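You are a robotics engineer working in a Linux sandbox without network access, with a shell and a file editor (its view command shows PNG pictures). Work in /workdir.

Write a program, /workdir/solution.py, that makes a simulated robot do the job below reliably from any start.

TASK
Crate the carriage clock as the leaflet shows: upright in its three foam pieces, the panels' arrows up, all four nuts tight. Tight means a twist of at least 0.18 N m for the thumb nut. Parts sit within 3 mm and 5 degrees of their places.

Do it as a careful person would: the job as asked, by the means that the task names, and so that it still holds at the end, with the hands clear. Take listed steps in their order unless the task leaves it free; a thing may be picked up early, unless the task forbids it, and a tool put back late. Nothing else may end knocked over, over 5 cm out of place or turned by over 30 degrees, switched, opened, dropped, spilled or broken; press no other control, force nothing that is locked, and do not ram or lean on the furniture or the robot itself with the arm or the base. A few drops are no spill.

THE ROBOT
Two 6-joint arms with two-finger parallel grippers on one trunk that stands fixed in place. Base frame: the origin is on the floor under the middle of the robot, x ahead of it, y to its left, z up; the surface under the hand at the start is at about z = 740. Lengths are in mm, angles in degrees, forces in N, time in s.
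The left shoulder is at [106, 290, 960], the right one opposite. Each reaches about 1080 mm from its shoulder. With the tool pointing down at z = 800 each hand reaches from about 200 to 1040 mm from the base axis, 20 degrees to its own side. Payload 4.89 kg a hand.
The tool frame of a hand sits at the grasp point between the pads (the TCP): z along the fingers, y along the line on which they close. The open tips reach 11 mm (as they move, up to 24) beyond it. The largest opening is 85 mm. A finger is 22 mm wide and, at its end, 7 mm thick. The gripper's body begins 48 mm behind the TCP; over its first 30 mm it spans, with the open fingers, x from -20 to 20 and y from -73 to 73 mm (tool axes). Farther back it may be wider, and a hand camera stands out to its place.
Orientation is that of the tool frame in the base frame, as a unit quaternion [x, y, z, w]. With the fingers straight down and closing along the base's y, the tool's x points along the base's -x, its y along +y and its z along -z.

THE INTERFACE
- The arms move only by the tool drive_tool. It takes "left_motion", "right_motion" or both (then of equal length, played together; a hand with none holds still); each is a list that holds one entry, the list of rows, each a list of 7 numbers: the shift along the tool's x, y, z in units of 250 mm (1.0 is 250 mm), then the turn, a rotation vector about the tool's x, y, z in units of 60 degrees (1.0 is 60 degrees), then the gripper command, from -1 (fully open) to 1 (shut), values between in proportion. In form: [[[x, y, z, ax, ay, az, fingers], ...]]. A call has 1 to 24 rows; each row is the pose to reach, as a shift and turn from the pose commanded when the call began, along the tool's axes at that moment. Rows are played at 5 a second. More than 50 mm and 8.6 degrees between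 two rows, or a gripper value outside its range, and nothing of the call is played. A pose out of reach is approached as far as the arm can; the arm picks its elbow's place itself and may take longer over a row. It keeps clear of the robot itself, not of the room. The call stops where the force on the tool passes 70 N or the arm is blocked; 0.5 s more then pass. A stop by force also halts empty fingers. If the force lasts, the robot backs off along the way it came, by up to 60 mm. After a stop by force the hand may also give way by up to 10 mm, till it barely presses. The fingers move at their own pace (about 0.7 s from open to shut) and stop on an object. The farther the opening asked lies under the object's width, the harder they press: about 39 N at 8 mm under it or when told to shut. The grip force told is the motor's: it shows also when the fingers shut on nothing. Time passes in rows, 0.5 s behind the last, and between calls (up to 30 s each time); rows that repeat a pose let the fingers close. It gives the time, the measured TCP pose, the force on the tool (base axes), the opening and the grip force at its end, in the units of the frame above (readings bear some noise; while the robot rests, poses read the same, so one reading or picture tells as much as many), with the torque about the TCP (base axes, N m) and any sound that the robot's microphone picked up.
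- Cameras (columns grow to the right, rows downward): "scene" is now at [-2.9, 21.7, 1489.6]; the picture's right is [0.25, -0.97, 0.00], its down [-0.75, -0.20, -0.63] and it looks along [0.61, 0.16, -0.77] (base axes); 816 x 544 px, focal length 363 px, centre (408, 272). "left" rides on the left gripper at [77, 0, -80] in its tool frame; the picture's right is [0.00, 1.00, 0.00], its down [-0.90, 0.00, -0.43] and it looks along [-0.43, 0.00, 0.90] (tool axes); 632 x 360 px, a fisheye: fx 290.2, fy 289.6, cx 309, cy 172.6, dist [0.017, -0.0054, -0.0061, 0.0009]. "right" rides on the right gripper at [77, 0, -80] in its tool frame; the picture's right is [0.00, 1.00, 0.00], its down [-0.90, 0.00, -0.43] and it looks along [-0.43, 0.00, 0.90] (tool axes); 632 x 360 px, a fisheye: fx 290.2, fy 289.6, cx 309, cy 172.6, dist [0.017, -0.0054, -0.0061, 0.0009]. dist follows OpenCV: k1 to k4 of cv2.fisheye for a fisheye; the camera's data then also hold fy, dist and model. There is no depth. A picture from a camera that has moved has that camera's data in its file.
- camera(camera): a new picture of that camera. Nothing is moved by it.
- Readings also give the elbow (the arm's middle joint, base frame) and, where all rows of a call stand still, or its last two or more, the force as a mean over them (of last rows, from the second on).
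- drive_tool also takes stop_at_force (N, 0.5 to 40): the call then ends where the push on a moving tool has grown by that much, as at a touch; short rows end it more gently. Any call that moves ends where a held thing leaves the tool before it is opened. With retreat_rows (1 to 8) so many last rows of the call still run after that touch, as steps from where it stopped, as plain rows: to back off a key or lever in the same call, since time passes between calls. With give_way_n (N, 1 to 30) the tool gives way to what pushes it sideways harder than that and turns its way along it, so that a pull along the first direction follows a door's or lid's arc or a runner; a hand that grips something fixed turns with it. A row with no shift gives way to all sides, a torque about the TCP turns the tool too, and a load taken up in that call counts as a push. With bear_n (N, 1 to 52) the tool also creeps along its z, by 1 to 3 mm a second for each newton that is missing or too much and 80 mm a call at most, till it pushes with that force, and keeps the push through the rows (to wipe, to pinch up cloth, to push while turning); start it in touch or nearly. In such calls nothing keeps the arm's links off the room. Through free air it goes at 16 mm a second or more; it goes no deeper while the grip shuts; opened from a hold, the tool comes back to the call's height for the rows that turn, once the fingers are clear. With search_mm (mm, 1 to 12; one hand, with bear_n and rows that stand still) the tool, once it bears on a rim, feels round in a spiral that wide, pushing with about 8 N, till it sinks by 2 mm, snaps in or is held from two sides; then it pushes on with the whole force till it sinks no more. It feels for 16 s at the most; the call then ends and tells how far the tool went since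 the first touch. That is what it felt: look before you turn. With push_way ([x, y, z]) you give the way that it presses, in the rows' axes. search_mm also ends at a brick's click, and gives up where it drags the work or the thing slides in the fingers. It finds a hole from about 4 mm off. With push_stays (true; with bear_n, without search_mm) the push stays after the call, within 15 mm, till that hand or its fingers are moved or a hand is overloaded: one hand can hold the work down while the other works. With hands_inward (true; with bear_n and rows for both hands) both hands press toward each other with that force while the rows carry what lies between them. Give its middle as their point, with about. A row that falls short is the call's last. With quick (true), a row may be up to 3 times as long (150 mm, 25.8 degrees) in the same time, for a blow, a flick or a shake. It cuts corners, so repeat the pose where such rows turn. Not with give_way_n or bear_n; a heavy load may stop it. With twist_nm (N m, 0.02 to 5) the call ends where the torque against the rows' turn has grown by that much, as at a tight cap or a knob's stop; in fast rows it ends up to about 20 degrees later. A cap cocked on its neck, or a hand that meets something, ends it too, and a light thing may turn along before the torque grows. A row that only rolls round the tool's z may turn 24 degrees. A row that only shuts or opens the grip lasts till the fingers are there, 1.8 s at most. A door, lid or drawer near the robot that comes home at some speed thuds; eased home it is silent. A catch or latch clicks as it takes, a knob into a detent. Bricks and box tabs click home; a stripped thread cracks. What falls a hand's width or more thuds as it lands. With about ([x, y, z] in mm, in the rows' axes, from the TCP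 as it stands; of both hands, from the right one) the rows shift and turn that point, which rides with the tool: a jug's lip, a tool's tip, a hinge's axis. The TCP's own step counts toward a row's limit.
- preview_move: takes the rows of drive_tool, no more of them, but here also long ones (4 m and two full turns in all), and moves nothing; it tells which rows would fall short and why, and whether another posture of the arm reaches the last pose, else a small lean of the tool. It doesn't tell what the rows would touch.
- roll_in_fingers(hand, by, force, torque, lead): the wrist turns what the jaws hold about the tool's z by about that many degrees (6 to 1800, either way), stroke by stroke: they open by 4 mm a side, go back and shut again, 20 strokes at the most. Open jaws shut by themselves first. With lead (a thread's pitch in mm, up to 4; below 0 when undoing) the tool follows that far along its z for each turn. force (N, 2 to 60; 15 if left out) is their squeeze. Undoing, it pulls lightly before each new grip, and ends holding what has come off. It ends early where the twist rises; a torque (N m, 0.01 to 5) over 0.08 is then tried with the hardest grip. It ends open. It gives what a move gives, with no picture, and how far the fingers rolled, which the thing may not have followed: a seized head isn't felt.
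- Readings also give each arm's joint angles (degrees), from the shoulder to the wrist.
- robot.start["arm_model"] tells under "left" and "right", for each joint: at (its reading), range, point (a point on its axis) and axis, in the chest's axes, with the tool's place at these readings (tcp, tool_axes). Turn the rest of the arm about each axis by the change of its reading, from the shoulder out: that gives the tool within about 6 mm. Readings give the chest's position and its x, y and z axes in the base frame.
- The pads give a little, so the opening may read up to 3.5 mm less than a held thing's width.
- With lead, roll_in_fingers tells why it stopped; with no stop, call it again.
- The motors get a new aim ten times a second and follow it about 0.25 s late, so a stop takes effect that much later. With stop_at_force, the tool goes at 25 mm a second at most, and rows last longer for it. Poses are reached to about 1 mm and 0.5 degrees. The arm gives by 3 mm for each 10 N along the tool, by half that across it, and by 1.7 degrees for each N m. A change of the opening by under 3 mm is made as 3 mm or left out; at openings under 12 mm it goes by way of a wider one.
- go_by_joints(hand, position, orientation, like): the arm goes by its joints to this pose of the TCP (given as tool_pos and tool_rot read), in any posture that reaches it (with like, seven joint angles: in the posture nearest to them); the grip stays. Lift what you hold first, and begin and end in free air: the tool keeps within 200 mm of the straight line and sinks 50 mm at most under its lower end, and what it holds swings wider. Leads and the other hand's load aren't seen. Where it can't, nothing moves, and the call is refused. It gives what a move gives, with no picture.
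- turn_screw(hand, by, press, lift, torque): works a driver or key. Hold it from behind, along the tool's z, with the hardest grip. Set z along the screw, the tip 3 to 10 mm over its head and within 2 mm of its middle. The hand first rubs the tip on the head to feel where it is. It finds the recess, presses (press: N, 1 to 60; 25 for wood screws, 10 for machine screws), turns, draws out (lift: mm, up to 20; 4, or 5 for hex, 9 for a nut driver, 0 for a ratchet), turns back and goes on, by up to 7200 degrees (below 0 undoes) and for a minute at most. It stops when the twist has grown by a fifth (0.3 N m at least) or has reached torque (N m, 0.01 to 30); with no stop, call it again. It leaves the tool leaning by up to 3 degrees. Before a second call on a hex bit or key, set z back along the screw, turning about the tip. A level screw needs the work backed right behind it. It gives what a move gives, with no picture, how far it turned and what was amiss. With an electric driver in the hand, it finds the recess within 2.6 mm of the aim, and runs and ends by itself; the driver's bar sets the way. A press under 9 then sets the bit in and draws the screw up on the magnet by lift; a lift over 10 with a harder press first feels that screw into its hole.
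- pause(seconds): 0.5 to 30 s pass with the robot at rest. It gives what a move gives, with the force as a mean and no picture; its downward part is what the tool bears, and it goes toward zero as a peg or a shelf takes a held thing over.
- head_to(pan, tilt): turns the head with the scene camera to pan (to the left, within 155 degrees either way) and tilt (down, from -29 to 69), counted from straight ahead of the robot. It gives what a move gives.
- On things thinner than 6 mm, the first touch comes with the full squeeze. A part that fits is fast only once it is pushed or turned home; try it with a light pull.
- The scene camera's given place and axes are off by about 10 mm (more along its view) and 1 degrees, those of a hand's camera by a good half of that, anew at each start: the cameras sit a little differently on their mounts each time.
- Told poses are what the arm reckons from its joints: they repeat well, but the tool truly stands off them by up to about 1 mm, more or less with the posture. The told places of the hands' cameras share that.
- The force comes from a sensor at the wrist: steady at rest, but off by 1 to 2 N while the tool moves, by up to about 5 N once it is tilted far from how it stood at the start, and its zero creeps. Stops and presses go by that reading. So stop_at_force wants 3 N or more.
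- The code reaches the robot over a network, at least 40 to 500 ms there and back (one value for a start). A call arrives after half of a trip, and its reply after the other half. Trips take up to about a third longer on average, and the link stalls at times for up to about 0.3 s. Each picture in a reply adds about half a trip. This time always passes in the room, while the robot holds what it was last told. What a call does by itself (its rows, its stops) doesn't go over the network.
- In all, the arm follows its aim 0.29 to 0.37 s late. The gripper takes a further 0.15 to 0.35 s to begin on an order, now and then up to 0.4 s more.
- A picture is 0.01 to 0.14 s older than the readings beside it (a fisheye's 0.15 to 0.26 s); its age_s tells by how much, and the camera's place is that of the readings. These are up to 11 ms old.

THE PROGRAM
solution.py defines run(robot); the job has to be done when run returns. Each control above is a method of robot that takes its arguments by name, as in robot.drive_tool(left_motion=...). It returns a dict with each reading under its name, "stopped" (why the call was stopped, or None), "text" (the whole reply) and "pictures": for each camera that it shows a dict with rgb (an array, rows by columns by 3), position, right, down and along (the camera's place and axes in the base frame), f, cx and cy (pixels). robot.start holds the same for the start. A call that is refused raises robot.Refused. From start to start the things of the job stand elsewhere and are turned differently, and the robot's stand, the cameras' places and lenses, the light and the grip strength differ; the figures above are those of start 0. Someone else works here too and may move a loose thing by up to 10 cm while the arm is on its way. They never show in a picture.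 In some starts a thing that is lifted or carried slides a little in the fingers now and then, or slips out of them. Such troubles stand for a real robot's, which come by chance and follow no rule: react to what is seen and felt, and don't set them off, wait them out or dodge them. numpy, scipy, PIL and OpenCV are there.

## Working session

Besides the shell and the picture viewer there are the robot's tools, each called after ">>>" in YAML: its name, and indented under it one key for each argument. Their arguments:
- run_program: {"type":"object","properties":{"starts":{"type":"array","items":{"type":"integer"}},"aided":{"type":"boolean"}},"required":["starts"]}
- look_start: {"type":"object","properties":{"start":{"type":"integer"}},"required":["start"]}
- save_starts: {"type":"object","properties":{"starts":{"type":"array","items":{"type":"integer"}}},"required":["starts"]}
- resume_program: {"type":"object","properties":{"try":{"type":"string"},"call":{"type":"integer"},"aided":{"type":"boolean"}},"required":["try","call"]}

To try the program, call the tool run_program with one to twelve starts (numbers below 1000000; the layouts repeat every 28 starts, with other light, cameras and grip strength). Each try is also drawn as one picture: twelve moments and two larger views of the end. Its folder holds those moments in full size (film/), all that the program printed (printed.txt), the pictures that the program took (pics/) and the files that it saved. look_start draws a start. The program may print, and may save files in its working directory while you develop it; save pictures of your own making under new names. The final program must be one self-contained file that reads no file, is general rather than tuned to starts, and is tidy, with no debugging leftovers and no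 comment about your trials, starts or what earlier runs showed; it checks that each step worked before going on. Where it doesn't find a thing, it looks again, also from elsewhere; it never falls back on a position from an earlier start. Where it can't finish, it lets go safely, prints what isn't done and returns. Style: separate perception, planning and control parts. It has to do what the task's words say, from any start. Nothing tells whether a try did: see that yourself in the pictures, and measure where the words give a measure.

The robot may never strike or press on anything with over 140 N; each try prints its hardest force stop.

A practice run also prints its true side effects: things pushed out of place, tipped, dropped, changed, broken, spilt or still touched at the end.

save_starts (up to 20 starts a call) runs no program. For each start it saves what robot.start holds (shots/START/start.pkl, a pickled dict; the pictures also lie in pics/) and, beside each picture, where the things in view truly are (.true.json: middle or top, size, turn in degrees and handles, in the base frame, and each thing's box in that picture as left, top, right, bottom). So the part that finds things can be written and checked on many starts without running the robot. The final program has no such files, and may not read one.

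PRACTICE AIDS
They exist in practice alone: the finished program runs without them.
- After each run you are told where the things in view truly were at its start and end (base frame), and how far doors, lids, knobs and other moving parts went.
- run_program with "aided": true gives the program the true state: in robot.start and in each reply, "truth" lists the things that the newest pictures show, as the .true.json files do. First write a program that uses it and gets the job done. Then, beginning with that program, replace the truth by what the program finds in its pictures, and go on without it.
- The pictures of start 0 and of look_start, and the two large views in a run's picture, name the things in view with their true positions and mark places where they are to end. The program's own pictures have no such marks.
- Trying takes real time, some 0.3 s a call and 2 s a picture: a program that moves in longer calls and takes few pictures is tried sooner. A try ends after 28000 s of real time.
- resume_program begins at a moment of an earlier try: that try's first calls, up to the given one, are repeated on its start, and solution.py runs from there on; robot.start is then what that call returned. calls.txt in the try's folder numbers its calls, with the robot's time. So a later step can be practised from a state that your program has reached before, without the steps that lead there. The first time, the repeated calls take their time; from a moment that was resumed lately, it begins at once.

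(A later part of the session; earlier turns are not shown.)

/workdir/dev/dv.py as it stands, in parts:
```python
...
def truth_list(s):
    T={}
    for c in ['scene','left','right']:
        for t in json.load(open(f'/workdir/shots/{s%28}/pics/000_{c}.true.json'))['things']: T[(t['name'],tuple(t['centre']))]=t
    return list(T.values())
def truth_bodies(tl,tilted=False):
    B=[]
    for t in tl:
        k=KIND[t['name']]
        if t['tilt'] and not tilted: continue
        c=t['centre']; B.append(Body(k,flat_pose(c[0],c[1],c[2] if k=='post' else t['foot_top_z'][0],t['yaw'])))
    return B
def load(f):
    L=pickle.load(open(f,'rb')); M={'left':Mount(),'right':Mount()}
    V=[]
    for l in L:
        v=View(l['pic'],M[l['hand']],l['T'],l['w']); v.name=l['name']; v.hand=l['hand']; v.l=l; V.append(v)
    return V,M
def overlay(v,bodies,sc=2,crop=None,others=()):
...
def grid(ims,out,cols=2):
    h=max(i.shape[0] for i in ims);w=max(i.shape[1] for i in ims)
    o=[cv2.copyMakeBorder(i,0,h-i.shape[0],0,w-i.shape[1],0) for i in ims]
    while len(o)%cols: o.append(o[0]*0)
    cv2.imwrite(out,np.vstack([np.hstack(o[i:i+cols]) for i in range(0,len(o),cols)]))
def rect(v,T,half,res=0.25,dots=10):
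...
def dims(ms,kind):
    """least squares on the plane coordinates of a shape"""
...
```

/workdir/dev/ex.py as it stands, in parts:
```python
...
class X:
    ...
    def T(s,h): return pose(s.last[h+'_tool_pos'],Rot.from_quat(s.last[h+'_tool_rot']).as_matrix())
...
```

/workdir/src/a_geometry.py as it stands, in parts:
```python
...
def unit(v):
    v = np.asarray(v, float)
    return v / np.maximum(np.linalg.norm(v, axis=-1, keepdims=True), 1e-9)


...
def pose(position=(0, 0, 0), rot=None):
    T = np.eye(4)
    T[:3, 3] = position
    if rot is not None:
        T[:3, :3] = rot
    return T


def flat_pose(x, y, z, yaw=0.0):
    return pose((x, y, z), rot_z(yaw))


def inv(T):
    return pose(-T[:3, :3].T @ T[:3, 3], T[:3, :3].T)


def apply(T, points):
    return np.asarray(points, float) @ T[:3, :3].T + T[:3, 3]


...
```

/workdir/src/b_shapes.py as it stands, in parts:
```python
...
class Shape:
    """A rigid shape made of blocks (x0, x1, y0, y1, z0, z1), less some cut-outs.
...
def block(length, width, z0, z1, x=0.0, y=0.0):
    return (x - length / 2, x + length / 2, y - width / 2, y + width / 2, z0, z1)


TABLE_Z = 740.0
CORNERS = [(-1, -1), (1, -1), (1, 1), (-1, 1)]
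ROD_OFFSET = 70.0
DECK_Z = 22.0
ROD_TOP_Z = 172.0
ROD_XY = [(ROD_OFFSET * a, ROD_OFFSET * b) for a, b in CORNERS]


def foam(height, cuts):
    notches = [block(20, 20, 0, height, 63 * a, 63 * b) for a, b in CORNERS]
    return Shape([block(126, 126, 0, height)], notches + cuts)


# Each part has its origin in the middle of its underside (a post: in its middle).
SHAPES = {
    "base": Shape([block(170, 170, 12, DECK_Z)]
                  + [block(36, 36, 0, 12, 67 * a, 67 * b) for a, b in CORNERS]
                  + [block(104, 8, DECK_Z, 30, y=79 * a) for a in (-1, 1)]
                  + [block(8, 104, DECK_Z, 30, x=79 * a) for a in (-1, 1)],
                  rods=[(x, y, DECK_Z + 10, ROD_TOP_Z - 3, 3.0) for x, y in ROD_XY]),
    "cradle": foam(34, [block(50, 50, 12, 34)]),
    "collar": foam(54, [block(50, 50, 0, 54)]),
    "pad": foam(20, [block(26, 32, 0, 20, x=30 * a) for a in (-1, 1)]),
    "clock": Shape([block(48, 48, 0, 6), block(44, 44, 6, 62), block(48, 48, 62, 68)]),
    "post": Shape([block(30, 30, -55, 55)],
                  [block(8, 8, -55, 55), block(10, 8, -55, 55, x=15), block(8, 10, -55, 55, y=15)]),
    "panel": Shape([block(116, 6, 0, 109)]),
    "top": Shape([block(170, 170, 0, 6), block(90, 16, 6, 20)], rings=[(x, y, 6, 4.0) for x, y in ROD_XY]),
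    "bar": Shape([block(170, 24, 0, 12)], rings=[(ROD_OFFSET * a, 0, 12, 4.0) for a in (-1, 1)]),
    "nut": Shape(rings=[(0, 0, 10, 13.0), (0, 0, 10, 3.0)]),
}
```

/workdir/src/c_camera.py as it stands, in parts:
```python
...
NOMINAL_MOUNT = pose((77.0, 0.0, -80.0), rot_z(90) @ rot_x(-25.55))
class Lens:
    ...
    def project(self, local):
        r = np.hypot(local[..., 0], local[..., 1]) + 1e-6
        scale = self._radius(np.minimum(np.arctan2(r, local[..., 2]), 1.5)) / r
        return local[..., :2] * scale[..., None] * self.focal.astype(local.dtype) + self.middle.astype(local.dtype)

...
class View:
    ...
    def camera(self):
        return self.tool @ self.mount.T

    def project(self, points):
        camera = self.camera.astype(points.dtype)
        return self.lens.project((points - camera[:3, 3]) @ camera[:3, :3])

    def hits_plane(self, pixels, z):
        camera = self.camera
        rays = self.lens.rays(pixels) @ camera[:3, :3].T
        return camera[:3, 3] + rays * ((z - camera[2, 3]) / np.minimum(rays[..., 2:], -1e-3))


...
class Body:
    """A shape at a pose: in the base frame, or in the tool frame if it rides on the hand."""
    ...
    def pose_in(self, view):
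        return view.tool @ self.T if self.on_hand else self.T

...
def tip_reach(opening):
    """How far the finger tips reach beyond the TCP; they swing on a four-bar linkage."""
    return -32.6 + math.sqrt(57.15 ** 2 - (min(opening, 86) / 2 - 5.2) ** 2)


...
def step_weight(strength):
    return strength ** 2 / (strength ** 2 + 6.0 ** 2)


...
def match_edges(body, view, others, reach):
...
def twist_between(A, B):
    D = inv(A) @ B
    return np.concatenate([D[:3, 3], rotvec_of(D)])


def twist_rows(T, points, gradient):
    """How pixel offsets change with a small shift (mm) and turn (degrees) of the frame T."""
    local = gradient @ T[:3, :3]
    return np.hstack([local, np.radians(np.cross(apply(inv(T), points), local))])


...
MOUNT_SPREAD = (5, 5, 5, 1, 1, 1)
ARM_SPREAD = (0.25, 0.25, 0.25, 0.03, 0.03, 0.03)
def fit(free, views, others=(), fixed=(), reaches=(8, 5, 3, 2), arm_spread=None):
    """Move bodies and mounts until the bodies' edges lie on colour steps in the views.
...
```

View /tmp/a.png

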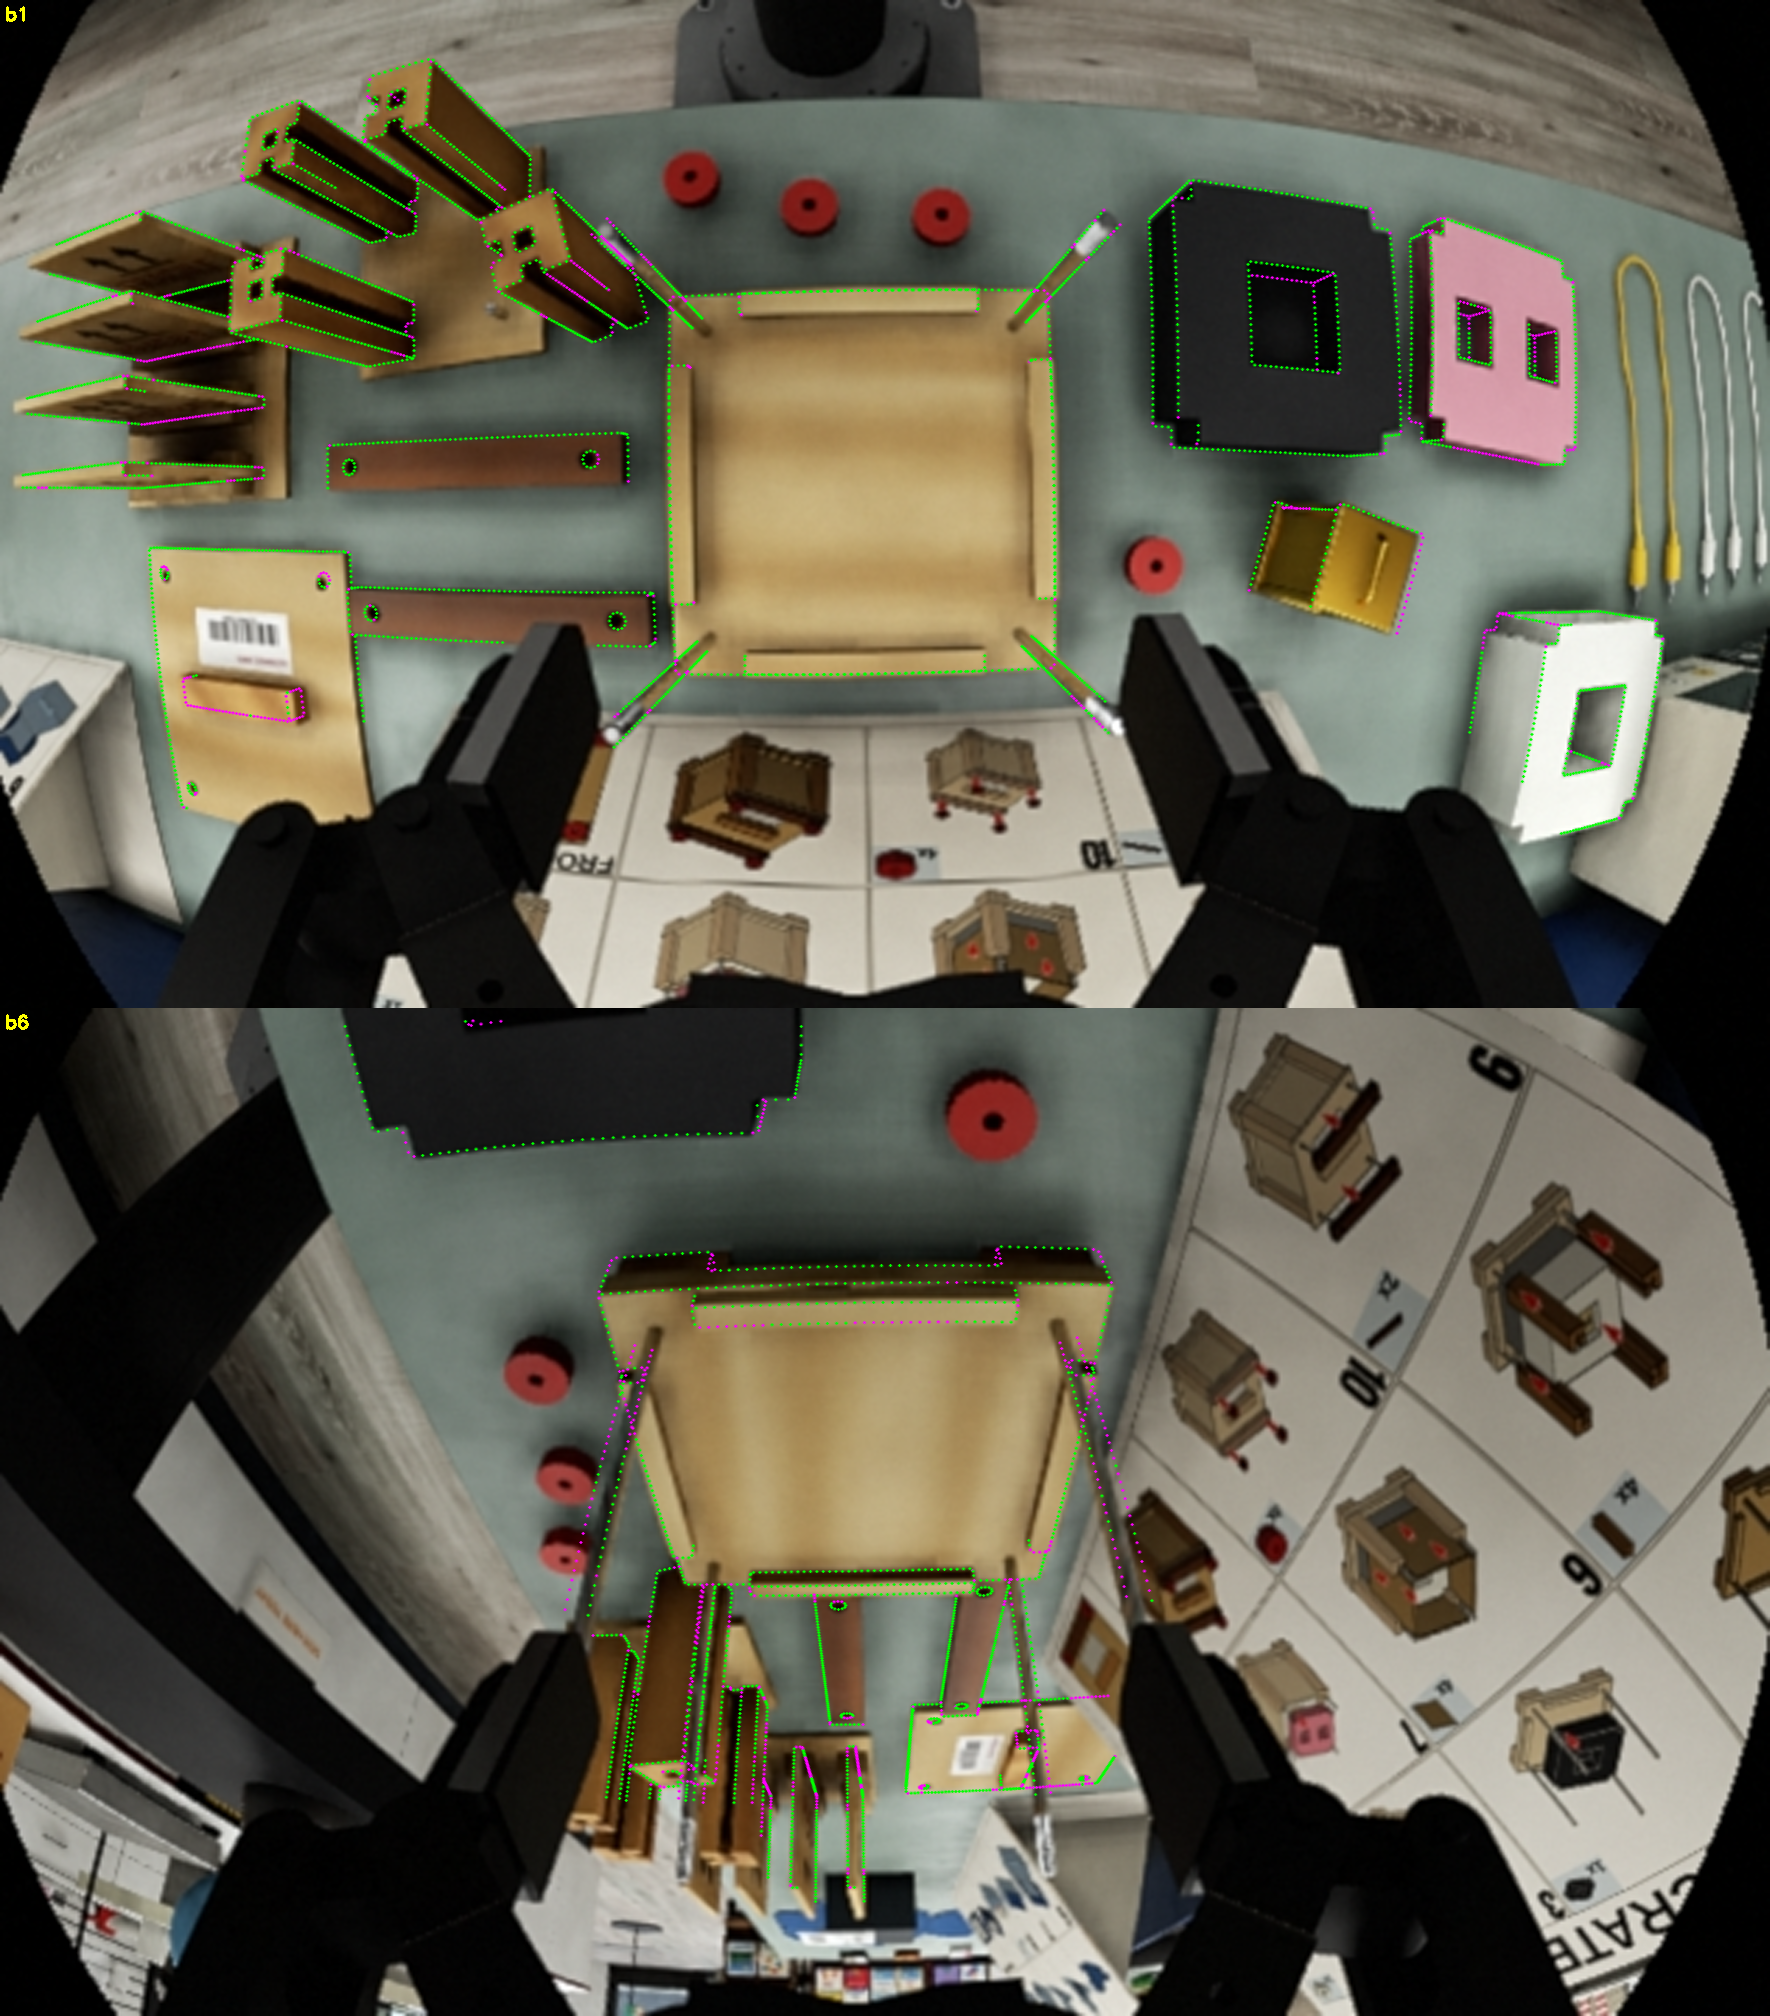

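```bash
cd /workdir && cat >> dev/dv.py <<'E'
def lens_check(ms,B,M):
    """joint linear solve incl. focal scale, cx, cy, k1"""
    nb=len(B); A=[];y=[];W=[]
    for m in ms:
        v=m.view; J=np.zeros((len(m.index),6*nb+10)); k=B.index(m.body)
        J[:,6*k:6*k+6]=twist_rows(m.body.pose_in(v),m.points,m.gradient); J[:,6*nb:6*nb+6]=-twist_rows(v.camera,m.points,m.gradient)
        px=v.project(m.points); tan=unit(v.project(m.points+.5*m.body.shape.tangents[m.index]@m.body.T[:3,:3].T)-px); n=tan[:,::-1]*(-1,1)
        d=px-v.lens.middle; r2=(d**2).sum(1)/290**2
        J[:,-4]=(n*d).sum(1)/100; J[:,-3:-1]=n; J[:,-1]=(n*d).sum(1)*r2/100
        w=step_weight(m.strengths)*np.exp(-.5*(m.offsets/1.)**2); p=(np.arange(len(J)),w.argmax(1))
        A.append(J);y.append(m.offsets[p]);W.append(w[p])
    A=np.vstack(A);y=np.concatenate(y);W=np.concatenate(W)
    P=1/np.concatenate([np.tile([30,30,.05,.01,.01,20],nb),MOUNT_SPREAD,[1,3,3,1]])**2
    H=A.T*W@A+np.diag(P); x=np.linalg.solve(H,A.T*W@y)
    print('lens f%,cx,cy,k1%',x[-4:],'sd',np.sqrt(np.diag(np.linalg.inv(H)))[-4:],'mount',x[-10:-4],'rms',np.sqrt((W*y*y).sum()/W.sum()),np.sqrt((W*(y-A@x)**2).sum()/W.sum()))
E
sed -i 's/^DECK_Z = 22.0/DECK_Z = 26.0/; s/block(170, 170, 12, DECK_Z)/block(170, 170, 16, DECK_Z)/; s/block(36, 36, 0, 12, 67 \* a, 67 \* b)/block(40, 40, 0, 16, 63 * a, 63 * b)/; s/DECK_Z, 30, /DECK_Z, 34, /g' src/b_shapes.py
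cat > /tmp/t.py <<'E'
import sys; sys.path.insert(0,'/workdir/dev')
from dv import *
RS=(30,30,.05,.01,.01,20)
for s,f,h in [(12,'runs/004_start12/log.pkl','left'),(11,'runs/004_start11/log.pkl','left'),(0,'runs/003_start0/log.pkl','right'),(0,'runs/003_start0/log.pkl','left')]:
    V,M=load(f); V=[v for v in V if v.hand==h][:13]
    B=truth_bodies(truth_list(s))
    if s==0 and h=='left':
        for b in B:
            if b.kind=='clock': b.T=flat_pose(687,436,740,22)
    ms=fit({M[h]:MOUNT_SPREAD},V,fixed=B,reaches=(14,10,8,5,3))
    G=[b.T.copy() for b in B]
    ms=fit({M[h]:MOUNT_SPREAD,**{b:RS for b in B}},V,reaches=(4,3,2,2),arm_spread=ARM_SPREAD)
    print('=====',s,h,twist_between(NOMINAL_MOUNT,M[h].T))
    print(' '.join('%s%s'%(b.kind,(b.T[:2,3]-g[:2,3]).round(1)) for b,g in zip(B,G)))
    lens_check(ms,B,M)
    ms=[m for v in V for b in B for m in [match_edges(b,v,B,3)] if m and np.linalg.norm(b.centre-v.camera[:3,3])<420]
    for k in ['base','cradle','collar','pad','clock','post','panel','top','bar']:
        if any(m.body.kind==k for m in ms): dims(ms,k)
    pickle.dump((V,M,B),open(f'/tmp/cal{s}{h[0]}.pkl','wb'))
E
python3 /tmp/t.py
```

```text
===== 12 left [ 2.15  1.75 -9.42  0.05  0.04  0.97]
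base[ 0.  -0.1] cradle[0.2 1.1] collar[1.4 1.8] pad[0.4 1.3] clock[1.  1.8] post[-0.7 -0.1] panel[-1.4 -0.1] post[-1.1 -0.9] panel[-1.5 -0.6] post[-0.8 -0.4] panel[-1.2 -0.5] post[-0.1 -0.8] panel[-1.3 -1. ] top[-0.9 -1.6] bar[-0.2 -1. ] bar[ 0.  -1.1]
lens f%,cx,cy,k1% [ 0.04  0.03  0.21 -0.12] sd [0.03 0.22 0.17 0.03] mount [ 0.02  0.02 -0.   -0.04  0.    0.  ] rms 0.5428080073329509 0.5409313582109642
base x43>43.0(0.9) x52>51.8(0.1) x75>74.0(0.1) x83>84.0(0.0) x85>85.2(0.0) y43>43.1(0.5) y52>51.7(0.1) y75>73.7(0.1) y83>84.0(0.0) y85>85.1(0.0) z0>2.8(0.3) z16>15.3(0.2) z26>26.3(0.1) z34>33.8(0.1)
cradle x25>25.6(0.1) x53>51.3(0.2) x63>63.0(0.1) y25>25.5(0.1) y53>51.5(0.1) y63>62.9(0.1) z0>1.1(0.2) z12>11.8(0.3) z34>33.7(0.1)
pad x53>52.5(1.5) x63>63.7(1.5) y53>50.6(0.8) y63>63.7(0.4) z20>19.7(0.9)
clock x22>22.3(0.1) x24>23.6(0.1) y22>22.5(0.2) y24>23.0(0.1) z0>-1.0(0.3) z6>5.4(0.3) z62>62.0(0.2) z68>66.8(0.2)
post x4>3.7(0.1) x10>9.3(0.1) x15>14.9(0.0) y4>3.8(0.1) y10>9.2(0.1) y15>14.9(0.0) z-55>-55.2(0.2) z55>55.0(0.1)
top x45>45.7(0.7) x85>85.5(0.5) y8>9.6(0.6) y85>84.8(0.7) z0>0.4(1.0) z6>6.8(0.5) z20>20.6(0.7)
bar x85>85.0(0.1) y12>12.1(0.0) z0>0.7(0.1) z12>11.9(0.1)
===== 11 left [-2.02  0.97  2.4  -0.3   0.22 -0.07]
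base[-0.2  0.3] cradle[-1.7  0.9] collar[0.5 3.1] pad[-1.6  1.9] clock[-1.7 -0.3] post[-1.2 -0.7] panel[ 0.6 -0.5] post[-0.2 -0.7] panel[ 0.7 -0.3] post[ 0.2 -0.7] panel[ 0.8 -0.1] panel[ 0.8 -0.9] top[0.3 0.7] bar[0.4 0. ] bar[ 0.3 -0.1]
lens f%,cx,cy,k1% [ 0.11 -0.17  0.39 -0.12] sd [0.04 0.23 0.17 0.03] mount [-0.01  0.03 -0.21 -0.08 -0.03 -0.  ] rms 0.603364008713702 0.6009158777506263
base x43>43.2(0.9) x52>51.9(0.1) x75>74.2(0.1) x83>84.2(0.1) x85>85.4(0.0) y43>42.9(0.6) y52>51.8(0.1) y75>73.7(0.1) y83>84.3(0.1) y85>85.2(0.0) z0>3.5(0.3) z16>15.2(0.2) z26>26.4(0.1) z34>33.7(0.1)
cradle x25>25.3(0.1) x53>51.3(0.2) x63>62.9(0.1) y25>25.4(0.1) y53>51.9(0.1) y63>62.9(0.0) z0>1.4(0.2) z12>11.9(0.2) z34>33.6(0.1)
clock x22>22.2(0.1) x24>23.4(0.1) y22>22.2(0.1) y24>23.6(0.1) z0>1.0(0.3) z6>6.3(0.3) z62>62.2(0.2) z68>67.2(0.1)
post x4>3.7(0.0) x10>9.5(0.2) x15>14.8(0.0) y4>3.5(0.1) y10>9.4(0.2) y15>14.8(0.0) z-55>-54.9(0.2) z55>55.1(0.1)
panel x58>58.5(1.5) y3>2.1(0.7) z0>-0.4(1.1)
top x45>47.1(1.1) x85>85.6(0.7) y8>8.6(1.7) y85>84.8(0.9) z0>0.3(1.1) z6>7.0(0.7)
bar x85>85.0(0.1) y12>12.1(0.0) z0>1.2(0.1) z12>11.8(0.1)
===== 0 right [-4.59 -0.35 -3.3  -0.15  0.52 -0.62]
base[0.5 1.1] cradle[-0.1  1.5] collar[0.3 1.6] pad[0.5 1.1] clock[0.2 0.9] panel[-0.2 -0.3] post[0.3 0.3] panel[ 0.4 -0.2] post[-0.1  0.4] post[-0.2  0.5] panel[-0.2 -0.2] top[0.6 0.4] bar[0.6 0.4] bar[0.3 0.1]
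lens f%,cx,cy,k1% [ 0.06 -0.34 -0.08 -0.04] sd [0.05 0.25 0.11 0.04] mount [-0.02 -0.02 -0.12  0.01 -0.07  0.  ] rms 0.5062510339591747 0.5044164976475318
base x43>43.0(1.8) x52>51.7(0.2) x75>73.7(0.1) x83>83.7(0.1) x85>84.9(0.1) y43>43.3(0.3) y52>51.8(0.2) y75>73.8(0.1) y83>83.8(0.1) y85>85.1(0.1) z0>1.8(0.3) z16>14.9(0.2) z26>26.2(0.1) z34>33.9(0.1)
cradle x25>25.5(0.3) x53>51.5(0.4) x63>63.1(0.2) y25>25.6(0.2) y53>51.9(0.3) y63>62.9(0.1) z0>0.8(0.3) z12>12.0(0.5) z34>33.9(0.1)
clock x22>22.5(0.3) x24>23.2(0.3) y22>22.4(0.4) y24>23.4(0.4) z0>-0.2(1.0) z6>5.5(1.7) z62>62.1(0.9) z68>67.4(0.7)
post x4>3.9(0.1) x10>9.2(0.2) x15>14.9(0.0) y4>3.9(0.1) y10>9.1(0.2) y15>14.9(0.0) z-55>-55.1(0.3) z55>55.1(0.1)
panel x58>57.9(0.1) y3>2.8(0.0) z0>0.5(0.3) z109>108.9(0.1)
top x45>45.2(0.4) x85>85.0(0.1) y8>9.6(0.1) y85>85.1(0.1) z0>-0.1(0.3) z6>6.2(0.1) z20>19.9(0.2)
bar x85>85.1(0.1) y12>11.9(0.0) z0>0.2(0.1) z12>11.9(0.1)
===== 0 left [ 3.63 -4.8  -2.49  0.13  0.28 -0.17]
base[ 0.1 -0.1] cradle[-0.1  0. ] collar[0.9 0.1] pad[0.  0.1] clock[1.  0.7] panel[-5.6 -6.6] post[ 0.6 -1. ] panel[-1.3 -0.9] post[ 0.1 -1.3] post[ 0.  -1.9] panel[ 1.1 -3.1] top[ 1.9 -3.2] bar[ 1.3 -2.2] bar[ 1.1 -2.4]
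lens f%,cx,cy,k1% [ 0.24  0.49 -0.06 -0.17] sd [0.06 0.36 0.16 0.04] mount [-0.03  0.02 -0.33 -0.    0.1   0.01] rms 0.5557388457962834 0.550775810082291
base x43>42.9(0.2) x52>51.8(0.1) x75>74.4(0.1) x83>83.2(0.1) x85>84.9(0.1) y43>43.3(0.3) y52>51.9(0.1) y75>74.0(0.1) y83>83.4(0.1) y85>84.9(0.1) z0>1.5(0.2) z16>15.4(0.1) z26>26.2(0.1) z34>34.3(0.1)
cradle x25>25.6(0.1) x53>51.5(0.1) x63>62.9(0.0) y25>25.5(0.1) y53>51.6(0.1) y63>63.0(0.0) z0>0.6(0.1) z12>11.8(0.2) z34>34.0(0.0)
collar x25>25.5(0.1) x53>52.0(0.2) x63>63.2(0.1) y25>25.7(0.1) y53>52.0(0.1) y63>63.1(0.1) z0>1.2(0.2) z54>53.9(0.1)
pad x17>16.4(0.2) x43>43.4(0.2) x53>51.8(0.2) x63>63.0(0.1) y16>16.5(0.1) y53>51.6(0.2) y63>62.9(0.1) z0>-0.2(0.2) z20>19.9(0.1)
clock x22>22.3(0.1) x24>23.6(0.1) y22>22.5(0.1) y24>23.5(0.1) z0>0.3(0.2) z6>6.5(0.2) z62>61.9(0.2) z68>66.9(0.1)
post x4>4.0(0.1) x10>9.3(0.2) x15>15.0(0.0) y4>4.0(0.1) y10>9.7(0.4) y15>14.9(0.1) z-55>-55.3(0.2) z55>55.0(0.2)
bar x85>85.0(0.2) y12>11.8(0.1) z0>-0.0(0.2) z12>11.9(0.1)
```

```bash
cd /workdir && cat > /tmp/t.py <<'E'
import sys; sys.path.insert(0,'/workdir/dev')
from dv import *
def rodfit(V,B):
    base=[b for b in B if b.kind=='base'][0]
    for z0,z1 in [(36,90),(90,140),(146,169)]:
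      out=[]
      for a,c in CORNERS:
        p=np.array([69.,69,2.6])
        for it in range(4):
            b=Body('rod',base.T,shape=Shape(rods=[(a*p[0],c*p[1],z0,z1,p[2])],step=2))
            A=[];y=[];W=[]
            for v in V:
                m=match_edges(b,v,B,3)
                if not m: continue
                g=m.gradient@b.T[:3,:3]; rad=unit((apply(inv(b.T),m.points)-[a*p[0],c*p[1],0])*[1,1,0])
                w=step_weight(m.strengths)*np.exp(-.5*(m.offsets/1.5)**2); k=(np.arange(len(g)),w.argmax(1))
                A.append(np.c_[g[:,0]*a,g[:,1]*c,(g*rad).sum(1)]);y.append(m.offsets[k]);W.append(w[k])
            A=np.vstack(A);y=np.concatenate(y);W=np.concatenate(W); p+=np.linalg.solve(A.T*W@A+np.eye(3),A.T*W@y)
        out.append(p)
      print(z0,z1,np.array(out).ravel(),np.mean(out,0))
for n in ['12l','11l']:
    V,M,B=pickle.load(open(f'/tmp/cal{n}.pkl','rb')); rodfit(V,B)
V,M,B=pickle.load(open('/tmp/cal0r.pkl','rb')); D={v.name:v for v in V}; G=lambda k:[b for b in B if b.kind==k]
ims=[]
top=G('top')[0]
ims.append(rect(D['top'],top.T@pose((69,-69,6)),20,.1,5)); ims.append(rect(D['top'],top.T@pose((0,-10,6)),60,.3))
ims.append(rect(D['bars'],G('bar')[0].T@pose((69,0,12)),20,.1,5))
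p=[b for b in G('post') if abs(b.T[1,3]-76)<5][0]; ims.append(rect(D['posts'],p.T@pose((0,0,55)),20,.1,5))
ims.append(rect(D['bars'],flat_pose(475,-10,748,0),80,.4))
ims.append(rect(D['rack'],flat_pose(475,-10,748,0),80,.4))
ims.append(rect(D['rack2'],flat_pose(484,-220,746,-98),120,.6))
ims.append(rect(D['rack'],flat_pose(484,-220,746,-98),120,.6))
V,M,B=pickle.load(open('/tmp/cal0l.pkl','rb')); D={v.name:v for v in V}
for z in (748,750,752): ims.append(rect(D['nut'],flat_pose(440,260,z,0),20,.1,5))
ims.append(rect(D['collar'],G('clock')[0].T@pose((0,0,67)),40,.2))
grid(ims,'/tmp/a.png',4)
E
python3 /tmp/t.py
```

```text
36 90 [68.5  68.31  2.66 68.23 68.13  2.68 68.35 68.44  2.69 68.59 68.21  2.78] [68.41 68.27  2.7 ]
90 140 [68.57 68.52  2.7  68.3  68.36  2.6  68.21 68.46  2.71 68.63 68.12  2.8 ] [68.43 68.36  2.7 ]
146 169 [68.59 68.83  2.59 69.36 68.87  2.22 67.75 68.23  2.85 68.99 68.24  2.68] [68.67 68.54  2.59]
36 90 [68.59 68.32  2.66 68.08 68.08  2.64 68.33 68.47  2.53 68.89 68.64  2.68] [68.47 68.38  2.63]
90 140 [68.5  68.37  2.72 68.26 68.13  2.73 68.17 68.46  2.61 68.84 68.46  2.79] [68.44 68.36  2.71]
146 169 [68.29 68.4   2.71 69.22 68.7   2.47 67.83 68.63  2.83 69.26 68.92  2.44] [68.65 68.66  2.61]
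```

View /tmp/a.png

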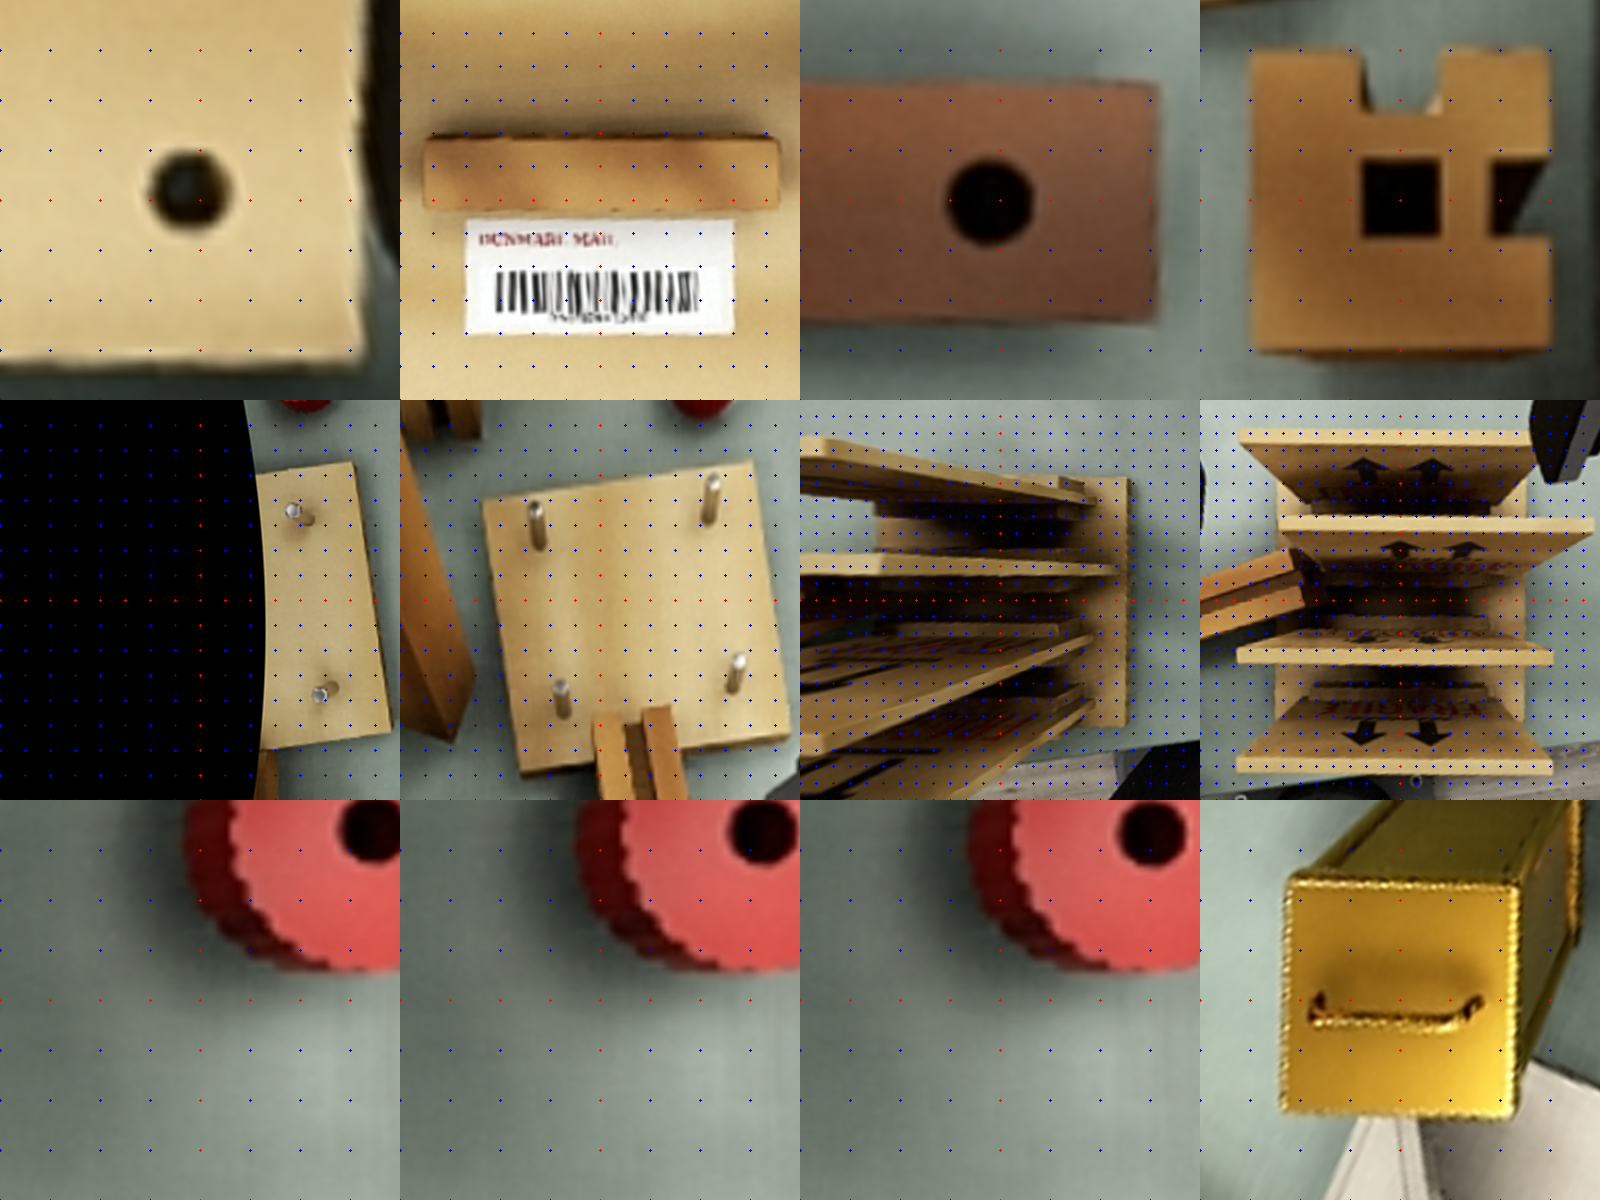

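```bash
cd /workdir && python3 - <<'E'
s=open('src/b_shapes.py').read()
a=s.index('TABLE_Z = 740.0')
s=s[:a]+'''TABLE_Z = 740.0
CORNERS = [(-1, -1), (1, -1), (1, 1), (-1, 1)]
ROD_OFFSET = 68.0
ROD_XY = [(ROD_OFFSET * a, ROD_OFFSET * b) for a, b in CORNERS]
DECK_Z = 26.0
ROD_TOP_Z = 172.0
NUT_HEIGHT = 10.0
NUT_RADIUS = 14.0


def foam(height, cuts):
    notches = [block(23, 23, 0, height, 63 * a, 63 * b) for a, b in CORNERS]
    return Shape([block(126, 126, 0, height)], notches + cuts)


# Each part has its origin in the middle of its underside (a post: in its middle).
SHAPES = {
    "base": Shape([block(170, 170, 16, DECK_Z)]
                  + [block(40, 40, 0, 16, 64 * a, 64 * b) for a, b in CORNERS]
                  + [block(104, 10, DECK_Z, 34, y=79 * a) for a in (-1, 1)]
                  + [block(10, 104, DECK_Z, 34, x=79 * a) for a in (-1, 1)],
                  rods=[(x, y, DECK_Z + 10, ROD_TOP_Z - 3, 2.8) for x, y in ROD_XY]),
    "cradle": foam(34, [block(51, 51, 12, 34)]),
    "collar": foam(54, [block(51, 51, 0, 54)]),
    "pad": foam(20, [block(27, 33, 0, 20, x=30 * a) for a in (-1, 1)]),
    "clock": Shape([block(47, 47, 0, 6), block(44.6, 44.6, 6, 62), block(47, 47, 62, 67)]),
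    "post": Shape([block(30, 30, -55, 55)],
                  [block(8, 8, -55, 55), block(12, 8, -55, 55, x=15), block(8, 12, -55, 55, y=15)]),
    "panel": Shape([block(116, 6, 0, 109)]),
    "top": Shape([block(170, 170, 0, 6), block(90, 18, 6, 20)], rings=[(x, y, 6, 4.2) for x, y in ROD_XY]),
    "bar": Shape([block(170, 24, 0, 12)], rings=[(ROD_OFFSET * a, 0, 12, 4.2) for a in (-1, 1)]),
    "nut": Shape(rings=[(0, 0, NUT_HEIGHT, NUT_RADIUS), (0, 0, NUT_HEIGHT, 3.3)]),
    "pegboard": Shape([block(110, 110, 0, 8)]),
    "rack": Shape([block(150, 150, 0, 6)]),
}
'''
open('src/b_shapes.py','w').write(s)
E
cat > /tmp/t.py <<'E'
import sys; sys.path.insert(0,'/workdir/dev')
from dv import *
RS=(30,30,.05,.01,.01,20)
def fingers(v):
    h=v.opening/2; tip=tip_reach(v.opening)
    b=Body('fingers',pose((0,0,tip)),True,Shape([(-11,11,h,h+7.5,-37,0),(-11,11,-h-7.5,-h,-37,0)],step=1.5)); b.only_in=v
    return b
ims=[]
for s,f,h in [(12,'runs/004_start12/log.pkl','left'),(11,'runs/004_start11/log.pkl','left')]:
    V,M=load(f); A=[v for v in V if v.hand==h]; V=A[:13]
    B=truth_bodies(truth_list(s))
    ms=fit({M[h]:MOUNT_SPREAD},V,fixed=B,reaches=(14,10,8,5,3))
    ms=fit({M[h]:MOUNT_SPREAD,**{b:RS for b in B}},V,reaches=(4,3,2,2),arm_spread=ARM_SPREAD)
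    print(twist_between(NOMINAL_MOUNT,M[h].T),M[h].T[:3,3])
    for v in A[13:22]:
        F=fingers(v); T0=F.T.copy()
        ms=fit({F:(.01,3,3,.01,.01,.01)},[v],reaches=(8,5,3,2))
        print(v.opening,F.T[:3,3]-T0[:3,3],F.T[2,3].round(1),round(F.support,2),end=' ');dims(ms,'fingers')
        if v.opening>80 or 25<v.opening<35 or v.opening<1: ims.append(overlay(v,[F],4,(290-v.opening*1.3-20,195,290-v.opening*1.3+110,305)))
    pickle.dump((V,M,B),open(f'/tmp/cal{s}{h[0]}.pkl','wb'))
    # nut
    v=V[1]; rgb=v.rgb.astype(float); m=(rgb[...,0]>2.2*rgb[...,1])&(rgb[...,0]>90)
    n,l,st,ce=cv2.connectedComponentsWithStats(m.astype(np.uint8))
    for i in range(1,n):
        if st[i,4]>200:
            p=v.hits_plane(ce[i],752); b=Body('nut',pose(p-[0,0,10]))
            fit({b:(5,5,5,.01,.01,.01)},V,others=B,reaches=(4,3,2,2)); print('nut',b.T[:3,3],b.support)
grid(ims,'/tmp/a.png',3)
E
python3 /tmp/t.py
```

```text
[ 1.96  2.26 -9.25  0.11  0.07  0.99] [ 78.95   1.96 -89.32]
85.3 [ 0.    0.25 -1.06] 9.5 0.53 fingers x11>11.0(0.1) y42.65>42.7(0.0) y50.15>49.4(0.1) z-37>-36.9(0.1) z0>0.2(0.2)
74.5 [ 0.    0.2  -1.07] 13.6 0.51 fingers x11>10.9(0.1) y37.25>37.3(0.0) y44.75>44.0(0.1) z-37>-37.0(0.1) z0>0.2(0.3)
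64.3 [ 0.    0.22 -1.36] 16.4 0.53 fingers x11>10.9(0.1) y32.15>32.3(0.0) y39.65>39.0(0.1) z-37>-36.8(0.1) z0>0.3(0.3)
53.0 [ 0.    0.25 -1.69] 18.7 0.5 fingers x11>10.9(0.1) y26.5>26.7(0.0) y34>33.4(0.1) z-37>-36.6(0.1) z0>0.3(0.4)
42.5 [-0.    0.2  -1.37] 20.9 0.52 fingers x11>10.9(0.1) y21.25>21.3(0.0) y28.75>28.0(0.1) z-37>-36.9(0.2) z0>0.1(0.5)
32.3 [ 0.   0.2 -1.6] 21.9 0.52 fingers x11>10.8(0.2) y16.15>16.3(0.0) y23.65>23.0(0.1) z-37>-36.8(0.2) z0>0.2(0.6)
21.1 [ 0.    0.18 -1.68] 22.6 0.47 fingers x11>10.8(0.2) y10.55>10.7(0.0) y18.05>17.4(0.1) z-37>-36.7(0.2) z0>-0.5(0.9)
10.5 [-0.    0.19 -1.6 ] 22.9 0.38 fingers x11>10.8(0.2) y5.25>5.1(0.1) y12.75>11.9(0.1) z-37>-36.9(0.2) z0>-0.4(1.2)
0.0 [-0.   -1.61 -1.75] 22.6 0.25 fingers x11>10.9(0.3) y7.5>7.5(0.1) z-37>-36.9(0.3) z0>0.2(1.3)
nut [476.5  -34.97 744.13] 0.7944750033490501
nut [494.6   22.53 744.68] 0.807344347243286
nut [500.45  84.59 744.8 ] 0.7898835959020829
nut [667.22 182.03 744.93] 0.8150377428540958
[-1.87  1.35  2.78 -0.26  0.19  0.07] [ 74.58  -1.87 -78.08]
85.2 [ 0.    0.18 -1.57] 9.0 0.44 fingers x11>10.7(0.1) y42.6>42.7(0.1) y50.1>49.9(0.1) z-37>-36.9(0.1) z0>0.1(0.2)
74.5 [ 0.    0.17 -1.36] 13.4 0.49 fingers x11>10.6(0.1) y37.25>37.3(0.0) y44.75>44.3(0.1) z-37>-37.0(0.1) z0>0.0(0.2)
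64.5 [ 0.    0.19 -1.49] 16.2 0.51 fingers x11>10.7(0.1) y32.25>32.3(0.0) y39.75>39.3(0.1) z-37>-37.0(0.1) z0>-0.0(0.3)
53.2 [ 0.    0.19 -1.81] 18.6 0.48 fingers x11>10.7(0.1) y26.6>26.7(0.0) y34.1>33.7(0.1) z-37>-36.8(0.1) z0>0.1(0.3)
42.5 [-0.    0.16 -1.67] 20.6 0.5 fingers x11>10.8(0.1) y21.25>21.2(0.0) y28.75>28.2(0.1) z-37>-37.0(0.1) z0>-0.2(0.4)
32.0 [ 0.    0.14 -2.31] 21.2 0.45 fingers x11>10.8(0.2) y16>16.2(0.0) y23.5>23.0(0.1) z-37>-36.5(0.2) z0>0.4(0.5)
21.2 [ 0.    0.17 -2.07] 22.2 0.44 fingers x11>10.7(0.2) y10.6>10.7(0.0) y18.1>17.6(0.1) z-37>-36.6(0.2) z0>-0.0(0.7)
10.0 [-0.    0.44 -1.88] 22.7 0.4 fingers x11>10.7(0.2) y5>4.9(0.0) y12.5>12.1(0.1) z-37>-36.9(0.2) z0>-0.1(1.1)
0.0 [-0.   -1.51 -2.2 ] 22.1 0.25 fingers x11>10.8(0.3) y7.5>7.5(0.1) z-37>-36.8(0.3) z0>0.7(1.1)
nut [442.69 121.82 744.68] 0.7647395305197251
nut [507.21  68.06 744.46] 0.7060430830178742
nut [643.12 256.04 744.15] 0.7305814845188116
```

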